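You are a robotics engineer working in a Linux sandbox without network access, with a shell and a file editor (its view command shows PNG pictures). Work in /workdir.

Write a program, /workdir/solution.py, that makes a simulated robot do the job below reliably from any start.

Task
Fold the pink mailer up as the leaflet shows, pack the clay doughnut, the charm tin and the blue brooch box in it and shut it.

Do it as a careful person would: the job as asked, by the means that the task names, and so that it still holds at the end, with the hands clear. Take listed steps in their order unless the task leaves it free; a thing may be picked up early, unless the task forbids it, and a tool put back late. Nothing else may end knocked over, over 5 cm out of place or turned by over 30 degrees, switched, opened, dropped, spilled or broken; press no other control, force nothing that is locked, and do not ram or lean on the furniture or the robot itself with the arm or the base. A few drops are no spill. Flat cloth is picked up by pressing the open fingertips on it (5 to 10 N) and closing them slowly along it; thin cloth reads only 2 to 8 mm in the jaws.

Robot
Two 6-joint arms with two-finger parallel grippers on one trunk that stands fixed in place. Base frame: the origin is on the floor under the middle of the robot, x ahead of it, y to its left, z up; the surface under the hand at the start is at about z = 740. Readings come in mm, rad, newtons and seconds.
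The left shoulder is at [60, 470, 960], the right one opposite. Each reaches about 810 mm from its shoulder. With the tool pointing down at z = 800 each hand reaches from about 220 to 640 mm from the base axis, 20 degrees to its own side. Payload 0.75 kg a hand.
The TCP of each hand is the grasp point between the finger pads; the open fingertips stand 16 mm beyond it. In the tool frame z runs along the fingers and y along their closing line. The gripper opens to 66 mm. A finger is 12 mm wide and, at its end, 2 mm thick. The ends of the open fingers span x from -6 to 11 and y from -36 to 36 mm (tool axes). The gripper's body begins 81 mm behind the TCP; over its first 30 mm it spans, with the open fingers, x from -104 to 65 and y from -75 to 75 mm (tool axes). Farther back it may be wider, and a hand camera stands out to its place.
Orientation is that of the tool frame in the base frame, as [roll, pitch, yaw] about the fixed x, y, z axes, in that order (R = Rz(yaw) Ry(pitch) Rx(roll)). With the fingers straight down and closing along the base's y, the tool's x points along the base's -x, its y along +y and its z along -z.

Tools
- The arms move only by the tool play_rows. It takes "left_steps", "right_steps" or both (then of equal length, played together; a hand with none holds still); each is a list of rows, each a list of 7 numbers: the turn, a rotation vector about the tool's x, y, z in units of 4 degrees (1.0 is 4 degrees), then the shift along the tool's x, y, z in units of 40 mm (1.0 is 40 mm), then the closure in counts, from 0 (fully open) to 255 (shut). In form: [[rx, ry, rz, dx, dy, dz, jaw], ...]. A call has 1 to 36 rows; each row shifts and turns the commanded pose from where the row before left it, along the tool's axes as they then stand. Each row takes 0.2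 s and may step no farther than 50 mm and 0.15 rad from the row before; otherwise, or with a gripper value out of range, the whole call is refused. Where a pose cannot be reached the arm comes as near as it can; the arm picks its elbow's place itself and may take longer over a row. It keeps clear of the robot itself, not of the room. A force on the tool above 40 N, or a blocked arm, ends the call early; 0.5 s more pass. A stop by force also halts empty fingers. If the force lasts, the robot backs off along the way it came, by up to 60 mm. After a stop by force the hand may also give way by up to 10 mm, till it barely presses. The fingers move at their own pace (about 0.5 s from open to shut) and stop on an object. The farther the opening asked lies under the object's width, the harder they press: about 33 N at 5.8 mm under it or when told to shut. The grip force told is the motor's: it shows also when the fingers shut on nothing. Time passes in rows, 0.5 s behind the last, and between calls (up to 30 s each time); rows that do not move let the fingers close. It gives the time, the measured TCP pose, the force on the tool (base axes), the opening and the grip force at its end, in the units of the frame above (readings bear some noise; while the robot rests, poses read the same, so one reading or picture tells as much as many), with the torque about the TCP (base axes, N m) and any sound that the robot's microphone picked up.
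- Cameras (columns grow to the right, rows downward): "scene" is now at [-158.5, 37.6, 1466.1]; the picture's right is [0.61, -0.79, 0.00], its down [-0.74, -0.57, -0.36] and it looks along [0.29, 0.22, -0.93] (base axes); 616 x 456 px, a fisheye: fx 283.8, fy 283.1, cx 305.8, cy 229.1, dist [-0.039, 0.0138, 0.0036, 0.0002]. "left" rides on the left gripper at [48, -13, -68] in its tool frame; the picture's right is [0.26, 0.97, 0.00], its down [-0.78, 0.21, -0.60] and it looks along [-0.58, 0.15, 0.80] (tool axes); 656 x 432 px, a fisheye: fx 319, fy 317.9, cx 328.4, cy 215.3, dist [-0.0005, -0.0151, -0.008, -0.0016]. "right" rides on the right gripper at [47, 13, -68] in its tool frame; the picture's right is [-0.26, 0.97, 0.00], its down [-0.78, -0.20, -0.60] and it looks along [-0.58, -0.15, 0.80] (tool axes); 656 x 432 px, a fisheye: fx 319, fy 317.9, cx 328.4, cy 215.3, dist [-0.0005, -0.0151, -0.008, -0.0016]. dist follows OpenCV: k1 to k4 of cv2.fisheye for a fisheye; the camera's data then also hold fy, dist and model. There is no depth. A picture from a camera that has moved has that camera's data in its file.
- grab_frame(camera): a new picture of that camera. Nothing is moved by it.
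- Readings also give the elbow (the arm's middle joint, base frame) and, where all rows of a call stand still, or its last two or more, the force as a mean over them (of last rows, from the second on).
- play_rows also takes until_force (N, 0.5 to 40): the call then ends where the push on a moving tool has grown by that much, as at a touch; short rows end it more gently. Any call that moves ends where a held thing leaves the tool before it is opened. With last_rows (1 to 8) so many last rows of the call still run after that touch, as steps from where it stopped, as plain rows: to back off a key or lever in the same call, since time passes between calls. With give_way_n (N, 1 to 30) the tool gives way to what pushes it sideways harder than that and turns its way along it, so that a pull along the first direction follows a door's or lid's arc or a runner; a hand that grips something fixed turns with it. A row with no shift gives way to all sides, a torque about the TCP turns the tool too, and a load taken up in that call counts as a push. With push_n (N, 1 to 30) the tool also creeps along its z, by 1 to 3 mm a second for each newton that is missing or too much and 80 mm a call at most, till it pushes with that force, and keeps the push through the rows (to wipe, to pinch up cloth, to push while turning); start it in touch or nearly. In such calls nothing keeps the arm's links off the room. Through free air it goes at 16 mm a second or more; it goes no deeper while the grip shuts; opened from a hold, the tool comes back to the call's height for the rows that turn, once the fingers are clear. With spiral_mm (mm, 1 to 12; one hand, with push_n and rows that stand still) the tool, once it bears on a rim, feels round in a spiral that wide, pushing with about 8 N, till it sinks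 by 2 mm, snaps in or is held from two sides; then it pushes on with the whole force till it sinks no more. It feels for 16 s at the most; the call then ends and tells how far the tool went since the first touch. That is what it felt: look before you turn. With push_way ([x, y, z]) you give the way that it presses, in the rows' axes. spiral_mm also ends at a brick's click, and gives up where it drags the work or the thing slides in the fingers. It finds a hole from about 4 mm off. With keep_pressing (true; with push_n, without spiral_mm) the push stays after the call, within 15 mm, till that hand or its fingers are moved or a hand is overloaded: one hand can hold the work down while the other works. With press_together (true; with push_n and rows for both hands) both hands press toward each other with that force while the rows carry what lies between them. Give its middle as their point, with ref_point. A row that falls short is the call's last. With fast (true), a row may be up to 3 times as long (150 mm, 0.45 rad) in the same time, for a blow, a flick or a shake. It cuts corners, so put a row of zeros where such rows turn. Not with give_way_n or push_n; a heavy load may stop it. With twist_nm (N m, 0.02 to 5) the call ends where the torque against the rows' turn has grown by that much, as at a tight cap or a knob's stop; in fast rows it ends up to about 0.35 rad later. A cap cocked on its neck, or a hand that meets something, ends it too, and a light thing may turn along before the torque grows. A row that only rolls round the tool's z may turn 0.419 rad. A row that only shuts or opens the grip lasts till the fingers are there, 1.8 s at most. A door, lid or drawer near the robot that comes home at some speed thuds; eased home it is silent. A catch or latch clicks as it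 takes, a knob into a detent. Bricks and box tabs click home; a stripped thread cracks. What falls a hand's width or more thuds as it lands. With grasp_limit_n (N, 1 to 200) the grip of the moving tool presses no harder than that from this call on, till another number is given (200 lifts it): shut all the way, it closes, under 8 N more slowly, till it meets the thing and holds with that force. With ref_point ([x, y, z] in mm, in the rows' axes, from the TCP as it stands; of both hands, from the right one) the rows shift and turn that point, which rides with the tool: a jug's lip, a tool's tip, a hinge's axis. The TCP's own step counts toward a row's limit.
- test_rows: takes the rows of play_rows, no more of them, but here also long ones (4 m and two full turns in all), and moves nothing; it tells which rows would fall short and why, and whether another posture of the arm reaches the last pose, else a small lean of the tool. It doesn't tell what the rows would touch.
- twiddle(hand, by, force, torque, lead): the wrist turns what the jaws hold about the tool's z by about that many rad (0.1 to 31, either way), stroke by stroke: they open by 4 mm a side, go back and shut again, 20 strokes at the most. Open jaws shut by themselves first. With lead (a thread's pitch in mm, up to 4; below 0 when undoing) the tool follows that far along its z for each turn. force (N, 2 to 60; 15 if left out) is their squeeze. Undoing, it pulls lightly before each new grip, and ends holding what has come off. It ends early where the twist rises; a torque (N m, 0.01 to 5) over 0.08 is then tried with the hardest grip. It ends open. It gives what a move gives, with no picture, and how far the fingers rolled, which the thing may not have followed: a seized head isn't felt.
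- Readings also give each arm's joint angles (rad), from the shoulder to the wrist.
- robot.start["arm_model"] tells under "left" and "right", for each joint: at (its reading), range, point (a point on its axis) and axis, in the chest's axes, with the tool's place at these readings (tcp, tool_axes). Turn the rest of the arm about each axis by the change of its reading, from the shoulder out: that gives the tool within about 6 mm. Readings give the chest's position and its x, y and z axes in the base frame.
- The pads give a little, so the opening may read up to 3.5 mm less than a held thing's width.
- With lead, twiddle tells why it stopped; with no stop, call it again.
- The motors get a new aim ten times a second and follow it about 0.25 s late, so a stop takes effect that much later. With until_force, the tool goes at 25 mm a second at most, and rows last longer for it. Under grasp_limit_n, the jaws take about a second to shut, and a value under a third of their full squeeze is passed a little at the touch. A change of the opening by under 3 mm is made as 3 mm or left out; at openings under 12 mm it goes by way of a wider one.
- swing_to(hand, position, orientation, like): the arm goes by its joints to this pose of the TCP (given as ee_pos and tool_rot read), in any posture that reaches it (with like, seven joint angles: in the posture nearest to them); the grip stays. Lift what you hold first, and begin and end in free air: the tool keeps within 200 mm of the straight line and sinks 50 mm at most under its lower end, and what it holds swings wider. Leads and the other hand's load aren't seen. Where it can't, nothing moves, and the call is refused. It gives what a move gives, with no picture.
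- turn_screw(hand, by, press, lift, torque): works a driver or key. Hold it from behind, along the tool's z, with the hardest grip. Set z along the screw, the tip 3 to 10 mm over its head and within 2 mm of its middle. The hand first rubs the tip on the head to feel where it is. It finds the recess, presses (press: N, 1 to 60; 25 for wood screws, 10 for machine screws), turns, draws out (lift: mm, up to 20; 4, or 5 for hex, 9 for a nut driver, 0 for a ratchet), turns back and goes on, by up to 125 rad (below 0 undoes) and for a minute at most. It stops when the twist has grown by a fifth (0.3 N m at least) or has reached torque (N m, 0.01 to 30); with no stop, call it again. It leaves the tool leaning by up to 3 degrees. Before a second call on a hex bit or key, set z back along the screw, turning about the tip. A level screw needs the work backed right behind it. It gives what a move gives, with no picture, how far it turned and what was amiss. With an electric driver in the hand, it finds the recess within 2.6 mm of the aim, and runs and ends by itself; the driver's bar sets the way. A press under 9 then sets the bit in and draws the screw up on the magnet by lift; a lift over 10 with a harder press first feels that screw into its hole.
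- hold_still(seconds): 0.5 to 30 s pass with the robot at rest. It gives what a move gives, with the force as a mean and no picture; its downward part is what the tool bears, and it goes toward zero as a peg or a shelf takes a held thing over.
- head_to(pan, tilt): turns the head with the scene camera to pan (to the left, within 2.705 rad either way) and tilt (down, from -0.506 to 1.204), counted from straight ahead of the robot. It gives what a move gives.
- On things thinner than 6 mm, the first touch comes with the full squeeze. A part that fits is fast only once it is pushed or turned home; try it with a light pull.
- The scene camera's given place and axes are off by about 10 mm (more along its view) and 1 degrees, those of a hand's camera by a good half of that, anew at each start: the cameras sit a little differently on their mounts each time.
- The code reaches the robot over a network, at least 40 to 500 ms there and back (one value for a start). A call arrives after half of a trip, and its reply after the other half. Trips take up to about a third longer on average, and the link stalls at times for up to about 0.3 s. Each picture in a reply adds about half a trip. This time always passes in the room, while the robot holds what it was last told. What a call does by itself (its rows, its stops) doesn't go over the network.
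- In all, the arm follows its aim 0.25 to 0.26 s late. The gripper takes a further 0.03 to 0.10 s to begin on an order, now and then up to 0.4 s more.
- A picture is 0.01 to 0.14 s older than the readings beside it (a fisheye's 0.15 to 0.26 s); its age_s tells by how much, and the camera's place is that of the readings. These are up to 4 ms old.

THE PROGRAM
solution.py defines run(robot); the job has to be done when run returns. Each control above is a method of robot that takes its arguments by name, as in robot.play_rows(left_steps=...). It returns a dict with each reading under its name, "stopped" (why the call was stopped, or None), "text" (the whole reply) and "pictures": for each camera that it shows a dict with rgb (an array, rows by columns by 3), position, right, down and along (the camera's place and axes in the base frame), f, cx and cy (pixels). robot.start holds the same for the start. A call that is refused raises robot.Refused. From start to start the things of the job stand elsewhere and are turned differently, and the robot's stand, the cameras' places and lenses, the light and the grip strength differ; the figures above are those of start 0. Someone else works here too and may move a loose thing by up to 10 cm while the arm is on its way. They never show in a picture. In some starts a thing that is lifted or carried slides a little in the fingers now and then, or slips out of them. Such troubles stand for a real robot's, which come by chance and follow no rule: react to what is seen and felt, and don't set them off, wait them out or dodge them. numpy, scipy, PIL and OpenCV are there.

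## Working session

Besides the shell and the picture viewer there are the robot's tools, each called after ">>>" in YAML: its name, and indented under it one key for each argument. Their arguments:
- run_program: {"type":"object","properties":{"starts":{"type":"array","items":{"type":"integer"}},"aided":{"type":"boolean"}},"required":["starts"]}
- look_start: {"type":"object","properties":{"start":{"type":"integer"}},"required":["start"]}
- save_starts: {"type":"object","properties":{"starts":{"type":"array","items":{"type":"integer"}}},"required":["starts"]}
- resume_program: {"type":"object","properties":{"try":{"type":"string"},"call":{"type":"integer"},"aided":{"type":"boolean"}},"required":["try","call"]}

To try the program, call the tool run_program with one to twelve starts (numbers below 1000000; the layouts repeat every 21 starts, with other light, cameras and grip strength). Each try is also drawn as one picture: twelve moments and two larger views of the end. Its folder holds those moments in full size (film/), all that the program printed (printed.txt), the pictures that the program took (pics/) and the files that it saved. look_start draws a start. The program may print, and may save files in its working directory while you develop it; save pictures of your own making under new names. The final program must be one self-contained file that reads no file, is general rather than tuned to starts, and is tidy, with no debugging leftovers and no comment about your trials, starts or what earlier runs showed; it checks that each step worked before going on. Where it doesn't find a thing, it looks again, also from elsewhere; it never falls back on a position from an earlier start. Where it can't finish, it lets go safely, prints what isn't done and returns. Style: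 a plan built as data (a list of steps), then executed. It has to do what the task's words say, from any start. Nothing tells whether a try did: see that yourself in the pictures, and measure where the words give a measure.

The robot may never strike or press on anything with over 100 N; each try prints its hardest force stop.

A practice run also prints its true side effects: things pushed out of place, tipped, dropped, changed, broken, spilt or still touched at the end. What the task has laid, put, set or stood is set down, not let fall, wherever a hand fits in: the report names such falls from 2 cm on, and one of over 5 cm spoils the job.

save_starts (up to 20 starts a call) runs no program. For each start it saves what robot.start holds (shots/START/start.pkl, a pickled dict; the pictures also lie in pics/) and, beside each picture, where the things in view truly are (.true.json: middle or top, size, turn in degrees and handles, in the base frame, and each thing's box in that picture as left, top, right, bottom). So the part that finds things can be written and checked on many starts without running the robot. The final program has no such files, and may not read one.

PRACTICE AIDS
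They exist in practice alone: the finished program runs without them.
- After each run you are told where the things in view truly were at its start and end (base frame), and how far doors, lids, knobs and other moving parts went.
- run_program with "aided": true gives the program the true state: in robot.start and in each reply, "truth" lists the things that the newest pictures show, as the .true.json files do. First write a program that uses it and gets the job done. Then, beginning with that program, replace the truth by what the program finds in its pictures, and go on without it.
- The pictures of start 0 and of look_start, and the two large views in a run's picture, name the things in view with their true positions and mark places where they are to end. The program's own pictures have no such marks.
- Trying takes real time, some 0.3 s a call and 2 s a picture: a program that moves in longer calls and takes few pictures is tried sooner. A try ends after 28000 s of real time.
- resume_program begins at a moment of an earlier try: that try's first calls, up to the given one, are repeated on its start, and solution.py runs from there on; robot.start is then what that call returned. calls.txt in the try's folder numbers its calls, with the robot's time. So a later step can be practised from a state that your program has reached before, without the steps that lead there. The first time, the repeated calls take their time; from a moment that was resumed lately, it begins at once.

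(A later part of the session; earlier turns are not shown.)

```bash
cd /workdir && ls && wc -l src/*.py
```

```text
build.py
dev
l.sh
mont.py
old
pics
r.sh
runs
shots
solution.py
src
start0
tl.py
  152 src/a_geom.py
   86 src/b_model.py
  114 src/c_vision.py
  138 src/c_watch.py
  117 src/c_xsearch.py
  275 src/d_rig.py
  201 src/e_job.py
  297 src/f_prepare.py
  465 src/g_fold.py
   57 src/h_plan.py
 1902 total
```

```bash
cd /workdir && cat src/d_rig.py src/e_job.py
```

```text
# ---------------------------------------------------------------- moving the soft arms

STIFFNESS = np.array([48.0, 265, 227, 78, 37, 10.4])            # N m per rad
SAG = np.array([0, 3.6, 1.5, 5, 6, 0]) / 1000                   # rad that a joint sinks per N m of weight
FRICTION = np.array([2.8, 5, 5, 3, 4, 3]) / 1000                # rad by which an unloaded joint trails
FRICTION_GROWTH = np.array([0, 0.28, 0.15, 0, 0, 0])            # per N m of weight
CALIBRATION_SPREAD = np.array([10, 10, 10, 40, 40, 50, 5, 5, 2, 9, 8, 11, 10, 10, 10.0])


class Aim:
    """Where the fingertips are to be: their pose, the opening, and the force that they exert."""

    def __init__(self, tip, opening=None, force=(0, 0, 0)):
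        self.tip, self.opening, self.force = tip, opening, np.asarray(force, float)


class Arm:
    """One arm: its calibration, and the commands that make up for its friction and softness."""

    def __init__(self, hand, start):
        self.hand, self.bow = hand, 1
        self.calibration = np.zeros(15)     # joint offsets, shift of the base, nudge of the camera
        self.trail = np.zeros(6)            # the way that each joint last moved, from -1 to 1
        self.habits = np.c_[np.zeros(6), FRICTION]      # each joint's offset and friction, learnt on the way
        self.doubt = np.array([np.diag([0.008, 0.15 * f]) ** 2 for f in FRICTION])
        self.read(start)
        self.told_mount = inverse(self.reading) @ Picture(start["pictures"][hand]).told
        self.aim = Aim(self.tip, OPEN)
        self.command = self.reading

    def read(self, reply):
        axes = Rotation.from_euler("xyz", reply[self.hand + "_tool_rot"]).as_matrix()
        self.reading = pose(reply[self.hand + "_ee_pos"], axes)
        self.motors = joints(self.hand, self.reading, self.bow)
        self.opening = reply[self.hand + "_grip_width"]
        self.force = np.array(reply[self.hand + "_wrist_force"])

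    def tool(self, motors, calibration):
        return pose(calibration[6:9]) @ forward(self.hand, motors + calibration[:6] / 1000)

    def mount(self, calibration):
        return pose(calibration[9:12]) @ self.told_mount @ nudge(np.r_[0, 0, 0, calibration[12:]])

    @property
    def tip(self):
        return self.tool(self.motors, self.calibration) @ pose(TIP)

    @property
    def eye(self):
        return self.tool(self.motors, self.calibration) @ self.mount(self.calibration)

    @property
    def miss(self):
        return self.tip[:3, 3] - self.aim.tip[:3, 3]

    def motors_for(self, tip):
        tcp = pose(-self.calibration[6:9]) @ tip @ pose(-TIP)
        return joints(self.hand, tcp, self.bow) - self.calibration[:6] / 1000

    def leg(self, a, b):
        """The straight way from aim a to aim b, rolling the way that the wrist allows: its length and turn too."""
        za, zb = a.tip[:3, 2], b.tip[:3, 2]
        swing = unit(np.cross(za, zb)) * np.arccos(np.clip(za @ zb, -1, 1))
        roll = turn_of((turn(swing) @ a.tip[:3, :3]).T @ b.tip[:3, :3])[2]
        wrist = (self.motors_for(b.tip) - self.motors_for(a.tip))[5]
        roll += 2 * np.pi * np.round((wrist - roll) / (2 * np.pi))
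        shift = b.tip[:3, 3] - a.tip[:3, 3]

        def part(t):
            tip = pose(a.tip[:3, 3] + t * shift, turn(t * swing) @ a.tip[:3, :3] @ turn(Z * t * roll))
            return Aim(tip, b.opening, a.force + t * (b.force - a.force))

        return part, np.linalg.norm(shift), np.hypot(np.linalg.norm(swing), roll)

    def curve(self, a, b):
        """Like leg, but with every joint turning evenly."""
        first, last = self.motors_for(a.tip), self.motors_for(b.tip)

        def part(t):
            return Aim(self.tool(first + t * (last - first), self.calibration) @ pose(TIP), b.opening)

        tips = [part(t).tip for t in np.linspace(0, 1, 9)]
        steps = [inverse(one) @ other for one, other in zip(tips, tips[1:])]
        return (part, 8 * max(np.linalg.norm(step[:3, 3]) for step in steps),
                max(8 * max(np.linalg.norm(turn_of(step)) for step in steps), np.abs(last - first).max() / 2))

    def row(self, aim, motors_before):
        """The row that takes the fingertips to the aim, and the motors' angles there."""
        motors = self.motors_for(aim.tip)
        self.trail = np.clip(self.trail + (motors - motors_before) / 0.0015, -1, 1)
        tcp, points, axes = chain(self.hand, motors)
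        torque = np.cross(axes, carry(tcp, TIP) - points) @ aim.force / 1000
        load, terms = self.lag_terms(motors)
        wanted = forward(self.hand, motors - SAG * load + (terms * self.habits).sum(1) + torque / STIFFNESS)
        step = inverse(self.command) @ wanted
        rotation, shift = turn_of(step), step[:3, 3]
        rotation = rotation * min(1, 0.148 / (np.linalg.norm(rotation) + 1e-9))
        shift = shift * min(1, 49 / (np.linalg.norm(shift) + 1e-9))
        self.command, self.aim = self.command @ pose(shift, turn(rotation)), aim
        jaw = int(round(255 * np.clip(1 - aim.opening / OPEN, 0, 1)))
        return [*map(float, np.degrees(rotation) / 4), *map(float, shift / 40), jaw], motors

    def lag_terms(self, motors):
        """The arm's weight on each joint, and the factors of its offset and its friction."""
        tcp, points, axes = chain(self.hand, motors)
        links = ((7.8, points[1:3].mean(0), 2), (7.4, points[2:4].mean(0), 3), (7.4, points[3] + 85 * tcp[:3, 2], 6))
        load = -sum(weight * np.cross(axes, middle - points)[:, 2] * (np.arange(6) < borne_by)
                    for weight, middle, borne_by in links) / 1000
        return load, np.c_[np.ones(6), self.trail * (1 + FRICTION_GROWTH * np.abs(load))]

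    def learn(self):
        """One step of a Kalman filter for each joint, after a move that ended in free air."""
        motors = self.motors_for(self.aim.tip)
        _, terms = self.lag_terms(motors)
        self.doubt[:, 0, 0] += 0.0009 ** 2
        spread = np.einsum("jab,jb->ja", self.doubt, terms)
        noise = np.where(np.abs(self.trail) > 0.99, 0.0028, 0.02)
        gain = spread / ((spread * terms).sum(1) + noise ** 2)[:, None]
        self.habits += gain * np.clip(motors - self.motors, -0.02, 0.02)[:, None]
        self.doubt -= gain[:, :, None] * spread[:, None]


class Rig:
    """Both arms and the cameras."""

    def __init__(self, robot):
        self.robot = robot
        self.arms = {hand: Arm(hand, robot.start) for hand in SIDE}
        self.heard = ""

    def take(self, reply):
        for arm in self.arms.values():
            arm.read(reply)
        self.heard += str(reply.get("heard") or "")
        if reply["stopped"]:
            for arm in self.arms.values():
                arm.command = arm.reading
            if "left the tool" not in reply["stopped"]:
                for arm in self.arms.values():
                    arm.aim = Aim(arm.tip, arm.aim.opening)
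                raise Trouble("a move was stopped: " + reply["stopped"])
        return reply

    def swing(self, hand, tip, bow=None):
        """Go by the joints to a pose, which also makes the commanded pose known."""
        arm = self.arms[hand]
        arm.bow = bow or arm.bow
        motors = arm.motors_for(tip)
        tcp = forward(hand, motors)
        like = np.insert(motors * np.where([1, 0, 0, 1, 0, 1], -SIDE[hand], 1), 2, 0)
        self.take(self.robot.swing_to(hand=hand, position=tcp[:3, 3].tolist(), like=like.tolist(),
                                      orientation=Rotation.from_matrix(tcp[:3, :3]).as_euler("xyz").tolist()))
        arm.command, arm.aim, arm.trail = tcp, Aim(arm.tip, arm.aim.opening), np.zeros(6)

    def move(self, ways, speed=150.0, free=True, curved=False, **options):
        """Take each hand through its aims, in step with the other, at speed mm per second."""
        ways = {hand: [self.arms[hand].aim] + (way if isinstance(way, list) else [way]) for hand, way in ways.items()}
        aims = {hand: [] for hand in ways}
        last = max(map(len, ways.values())) - 1
        for index in range(1, last + 1):
            legs = {}
            for hand, way in ways.items():
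                a, b = way[min(index, len(way)) - 1], way[min(index, len(way) - 1)]
                b.opening = a.opening if b.opening is None else b.opening
                legs[hand] = (Arm.curve if curved else Arm.leg)(self.arms[hand], a, b)
            count = max(int(np.ceil(max(1, length / (0.2 * speed), angle / 0.125))) for _, length, angle in legs.values())
            stages = list(np.arange(1, count + 1) / count)
            if index == last and max(length for _, length, _ in legs.values()) > 5 * count:
                stages.insert(-1, 1 - 0.25 / count)
            for hand, (part, _, _) in legs.items():
                aims[hand] += [part(t) for t in stages]
        self.play(aims, **options)
        if free:
            for hand in aims:
                self.arms[hand].learn()

    def play(self, aims, **options):
        """Play one row for each aim. Card that swings out of the jaws stops a call; the rest is then played anew."""
        total, done, interrupted = len(next(iter(aims.values()))), 0, False
        while done < total:
            batch, steps = range(done, min(done + 36, total)), {}
            for hand in SIDE if interrupted else aims:
                arm, rows = self.arms[hand], []
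                motors = arm.motors if total == 1 or interrupted else arm.motors_for(arm.aim.tip)
                for n in batch:
                    row, motors = arm.row(aims[hand][n] if hand in aims else arm.aim, motors)
                    rows.append(row)
                steps[hand + "_steps"] = rows
            reply = self.take(self.robot.play_rows(**steps, **options))
            if "out of reach" in reply["text"]:
                for hand in aims:
                    self.swing(hand, pose(5 * Z) @ self.arms[hand].tip)
                raise Trouble("a pose was out of reach")
            interrupted = bool(reply["stopped"])
            row = re.search(r"row (\d+)", reply["stopped"] or "")
            done += int(row[1]) - 1 if row else len(batch) - interrupted

    def settle(self, *hands, tolerance=1.2, tries=4):
        """Correct hands in free air until they are where they were sent."""
        for _ in range(tries):
            off = [hand for hand in hands if np.linalg.norm(self.arms[hand].miss) > tolerance]
            if not off:
                return
            self.move({hand: self.arms[hand].aim for hand in off})

    def picture(self, camera):
        return Picture(self.robot.grab_frame(camera=camera)["pictures"][camera])

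    def turn_head(self, pan, tilt):
        self.take(self.robot.head_to(pan=float(pan), tilt=tilt))

    def rest(self, seconds=0.5):
        self.take(self.robot.hold_still(seconds=seconds))


# ---------------------------------------------------------------- calibration on the flat blank

class Survey:
    """Finds the arms' joint offsets and the cameras' mounts from sightings of the flat blank."""

    def __init__(self, arms, place):
        self.arms = arms
        self.places = [place]
        self.sightings, self.finger_pictures, self.fingers = [], {}, {}
        self.solve()

    def add(self, hand, picture):
        arm = self.arms[hand]
        sighting = sight_blank(picture, inverse(self.places[-1]) @ arm.eye, (50, 35, 22, 14, 8, 5, 3))
        if sighting is None:
            return False
        eye, covariance = sighting
        weight = np.linalg.cholesky(np.linalg.inv(covariance + np.diag([0.09] * 3 + [2.5] * 3))).T
        self.sightings.append((hand, arm.motors, len(self.places) - 1, inverse(eye), weight))
        if arm.opening > OPEN - 3:
            self.finger_pictures[hand] = picture, arm.opening
        return True

    def forget_last_place(self):
        self.sightings = [sighting for sighting in self.sightings if sighting[2] < len(self.places) - 1]
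        self.solve()

    def add_fingers(self):
        for reach in (12, 4):
            for hand, (picture, opening) in self.finger_pictures.items():
                arm = self.arms[hand]
                self.fingers[hand] = picture, *find_finger_edges(picture, arm.mount(arm.calibration), opening, reach)
            self.solve()

    def solve(self):
        def unpack(v):
            return dict(zip(SIDE, v[:30].reshape(2, 15))), [on_table(*place) for place in v[30:].reshape(-1, 3)]

        def misses(v):
            calibrations, places = unpack(v)
            parts = [c / CALIBRATION_SPREAD for c in calibrations.values()] + [(v - guess)[30:] / 100]
            for hand, motors, index, seen, weight in self.sightings:
                arm, c = self.arms[hand], calibrations[hand]
                parts.append(weight @ nudge_of(seen @ inverse(places[index]) @ arm.tool(motors, c) @ arm.mount(c)))
            for hand, (picture, points, pixels, across) in self.fingers.items():
                mount = self.arms[hand].mount(calibrations[hand])
                parts.append(((picture.project(mount, points) - pixels) * across).sum(1) / 2)
            return np.concatenate(parts)

        guess = np.concatenate([arm.calibration for arm in self.arms.values()]
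                               + [[*place[:2, 3], heading(place)] for place in self.places])
        fit = least_squares(misses, guess, loss="soft_l1", f_scale=3, x_scale="jac", max_nfev=15)
        calibrations, self.places = unpack(fit.x)
        for hand, arm in self.arms.items():
            motors = arm.motors_for(arm.aim.tip)
            arm.calibration = calibrations[hand]
            arm.aim.tip = arm.tool(motors, arm.calibration) @ pose(TIP)
        return np.sqrt(np.mean(fit.fun ** 2))


# ---------------------------------------------------------------- hands and eyes at work

CAMERAS = "left", "right", "scene"
LOCKED, FLAT, LOOSE, UNSEEN = 1.0, 1.5, 5.0, 12.0       # degrees by which a crease may differ from what is thought


def attitude(hand, lean=0.0, toward=0.0, roll=0.0, pitch=0.0):
    """Tool axes, given for the left hand and mirrored for the right one.

    With no lean and roll the fingers point down and close along y, the camera on the robot's side.
    They are rolled about the vertical, leant so that they point toward that bearing, then pitched about y.
    """
    s = SIDE[hand]
    tilt = turn(np.radians(lean) * np.array([sin(s * toward), -cos(s * toward), 0]))
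    return turn(Y * np.radians(pitch)) @ tilt @ turn(Z * np.radians(s * roll)) @ np.diag([-1.0, 1, -1])


class Hand:
    """One hand. Places and forces are in the mailer's frame, given for the left hand and mirrored for the right."""

    def __init__(self, job, name):
        self.job, self.rig, self.name, self.arm = job, job.rig, name, job.rig.arms[name]
        self.flip = np.array([1, SIDE[name], 1])
        self.holding = None     # the part of the mailer by which it holds that still

    @property
    def other(self):
        return self.job.hands[OTHER[self.name]]

    def crease(self, name):
        return name if name in CREASES else f"{self.name} {name}"

    def at(self, point, axes, opening=None, force=(0, 0, 0), finger=0):
        """An aim for the middle of the fingertips, or for the outer (1) or inner (-1) one."""
        offset = pose(-finger * SIDE[self.name] * Y * (opening or 0) / 2)
        tip = self.job.place @ pose(self.flip * point, attitude(self.name, *axes)) @ offset
        return Aim(tip, opening, self.job.place[:3, :3] @ (self.flip * force))

    def over_table(self, point, axes, opening=OPEN):
        return Aim(pose(self.flip * point + TABLE * Z, attitude(self.name, *axes)), opening)

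    def here(self, opening=None, force=(0, 0, 0), up=0.0, back=0.0):
        return Aim(pose(up * Z) @ self.arm.aim.tip @ pose(-back * Z), opening, force)

    def outer_finger(self):
        return self.flip * carry(inverse(self.job.place) @ self.arm.tip, SIDE[self.name] * Y * self.arm.opening / 2)

    def fly(self, *aims):
        self.rig.move({self.name: list(aims)}, 200, curved=True)

    def go(self, *aims, speed=150):
        self.rig.move({self.name: list(aims)}, speed)

    def work(self, *aims, speed=40, **options):
        self.rig.move({self.name: list(aims)}, speed, False, **options)

    def settle(self, tolerance=2.0):
        self.rig.settle(self.name, tolerance=tolerance)

    def look(self):
        self.job.look(self.name)

    def expect(self, names, *outcomes):
        self.job.expect([self.crease(name) for name in names], outcomes)

    def fold(self, name):
        return self.job.fold(self.crease(name))

    def bend_wrist(self, bow):
        if self.arm.bow != bow:
            aim = self.at((-5, 200, 140), (45, -80, -90))
            self.fly(aim)
            self.rig.swing(self.name, aim.tip, bow)

    def withdraw(self):
        """Let go of whatever is touched, back out along the fingers and rise."""
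        gripping = self.arm.opening > self.arm.aim.opening + 1.5
        opening = min(self.arm.opening + 16, OPEN) if gripping else self.arm.aim.opening
        self.work(self.here(), *[self.here(opening)] * 3, grasp_limit_n=200)
        self.holding = None
        if self.arm.tip[2, 3] < TABLE + 220 and abs(self.outer_finger()[1]) < 260:
            self.work(self.here(back=70, up=8), speed=80)

    def shut_gently(self):
        for _ in range(5):
            before = self.arm.opening
            self.work(*[self.here(0)] * 4, grasp_limit_n=6)
            if before - self.arm.opening < 1:
                return

    def park(self):
        aim = self.over_table((260, 400, 260), (0, 0, -40))
        if self.arm.bow < 0 or np.linalg.norm((aim.tip - self.arm.tip)[:3, 3]) > 30:
            self.rig.swing(self.name, aim.tip, 1)

    def stand_by(self):
        self.bend_wrist(1)
        self.fly(self.at((-30, 215, 140), (20, -90, -70), OPEN))


class Job:
    """What is known of the mailer and the things, kept up to date by looking."""

    def __init__(self, robot):
        self.rig = Rig(robot)
        self.hands = {name: Hand(self, name) for name in SIDE}
        self.place, self.workplace, self.survey = None, None, None
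        self.folds, self.spreads = dict.fromkeys(CREASES, 0.0), dict.fromkeys(CREASES, FLAT)
        self.outcomes = {}      # for creases not seen since they were worked: what may have come of it
        self.scene_nudge, self.scene_spread = np.zeros(6), (14, 22)
        self.things, self.packed = {}, {}

    @property
    def mailer(self):
        return Mailer(self.place, self.folds)

    def view(self, camera):
        picture = self.rig.picture(camera)
        if camera == "scene":
            return View(picture, picture.told @ nudge(self.scene_nudge), self.scene_spread)
        arm = self.rig.arms[camera]
        fingers = [carry(arm.tip, edge_points(block) - TIP) for block in hand_parts(arm.opening)[4:]]
        return View(picture, arm.eye, (0.8, 5), fingers)

    def expect(self, names, outcomes):
        """Note what some creases' angles should be now, and what else they may be."""
        outcomes = [dict(zip(names, np.atleast_1d(outcome))) for outcome in outcomes]
        self.folds.update(outcomes[0])
        self.spreads.update(dict.fromkeys(names, UNSEEN))
        self.outcomes[names[0]] = outcomes[1:]

    def lock(self, folds):
        for name, angle in folds.items():
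            self.folds[name], self.spreads[name] = angle, LOCKED
            self.outcomes.pop(name, None)

    def fit(self, views, place, widening=1):
        spread = np.r_[widening * np.array([5, 5, 2.5]), list(self.spreads.values())]
        best = Fit(views, Mailer(place, self.folds), spread)
        for outcomes in self.outcomes.values():
            start = best.mailer if best.sound else Mailer(place, self.folds)
            for outcome in outcomes:
                other = Fit(views, Mailer(start.place, {**start.folds, **outcome}), spread)
                if other.score > best.score + 8:
                    best = other
        return best

    def look(self, *cameras, anywhere=False):
        """Find the mailer anew, with more cameras and a search of the table if need be."""
        views = {camera: self.view(camera) for camera in cameras}
        fit = self.fit(views.values(), self.place)
        if not fit.sound:
            views.update({camera: self.view(camera) for camera in CAMERAS if camera not in views})
            scene, turns = views["scene"], heading(self.place) + np.arange(-48, 49, 4)
            places = self.place, search_mailer(scene.picture, scene.eye, self.folds, turns)
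            fits = [self.fit(views.values(), place, 2) for place in places if place is not None]
            fit = max(fits, key=lambda one: one.score)
        if not fit.sound:
            raise Trouble("the mailer does not look as it should")
        moved = np.linalg.norm((fit.mailer.place - self.place)[:2, 3])
        self.place, self.folds = fit.mailer.place, fit.mailer.folds
        for name, doubt in zip(CREASES, fit.doubt[3:]):
            if self.spreads[name] == UNSEEN and doubt < UNSEEN / 2:
                self.spreads[name] = LOOSE
                self.outcomes.pop(name, None)
        if moved > 35 and not anywhere:
            raise Trouble("the mailer has been moved")

    def fold(self, name):
        """A crease's angle as it has been seen."""
        if name in self.outcomes:
            self.look(*CAMERAS)
        return self.folds[name]

    def park(self):
        for hand in self.hands.values():
            hand.park()

    def recover(self):
        """Bring both hands clear, the one that holds the mailer last."""
        for hand in sorted(self.hands.values(), key=lambda hand: hand.holding is not None):
            if self.place is not None:
                hand.withdraw()
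            hand.go(hand.here(up=max(TABLE + 150 - hand.arm.tip[2, 3], 0)))
        self.park()

    def review(self):
        """Look at the mailer afresh from all sides."""
        view = self.view("scene")
        place = search_mailer(view.picture, view.eye, self.folds, heading(self.place) + np.arange(-48, 49, 4))
        y = (self.place if place is None else place)[1, 3]
        self.rig.move({name: hand.over_table((330, np.clip(y * SIDE[name] + 210, 60, 420), 190), (15, -90, -70))
                       for name, hand in self.hands.items()}, 200, curved=True)
        self.look(*CAMERAS, anywhere=True)


def require(condition, complaint):
    if not condition:
        raise Trouble(complaint)
```

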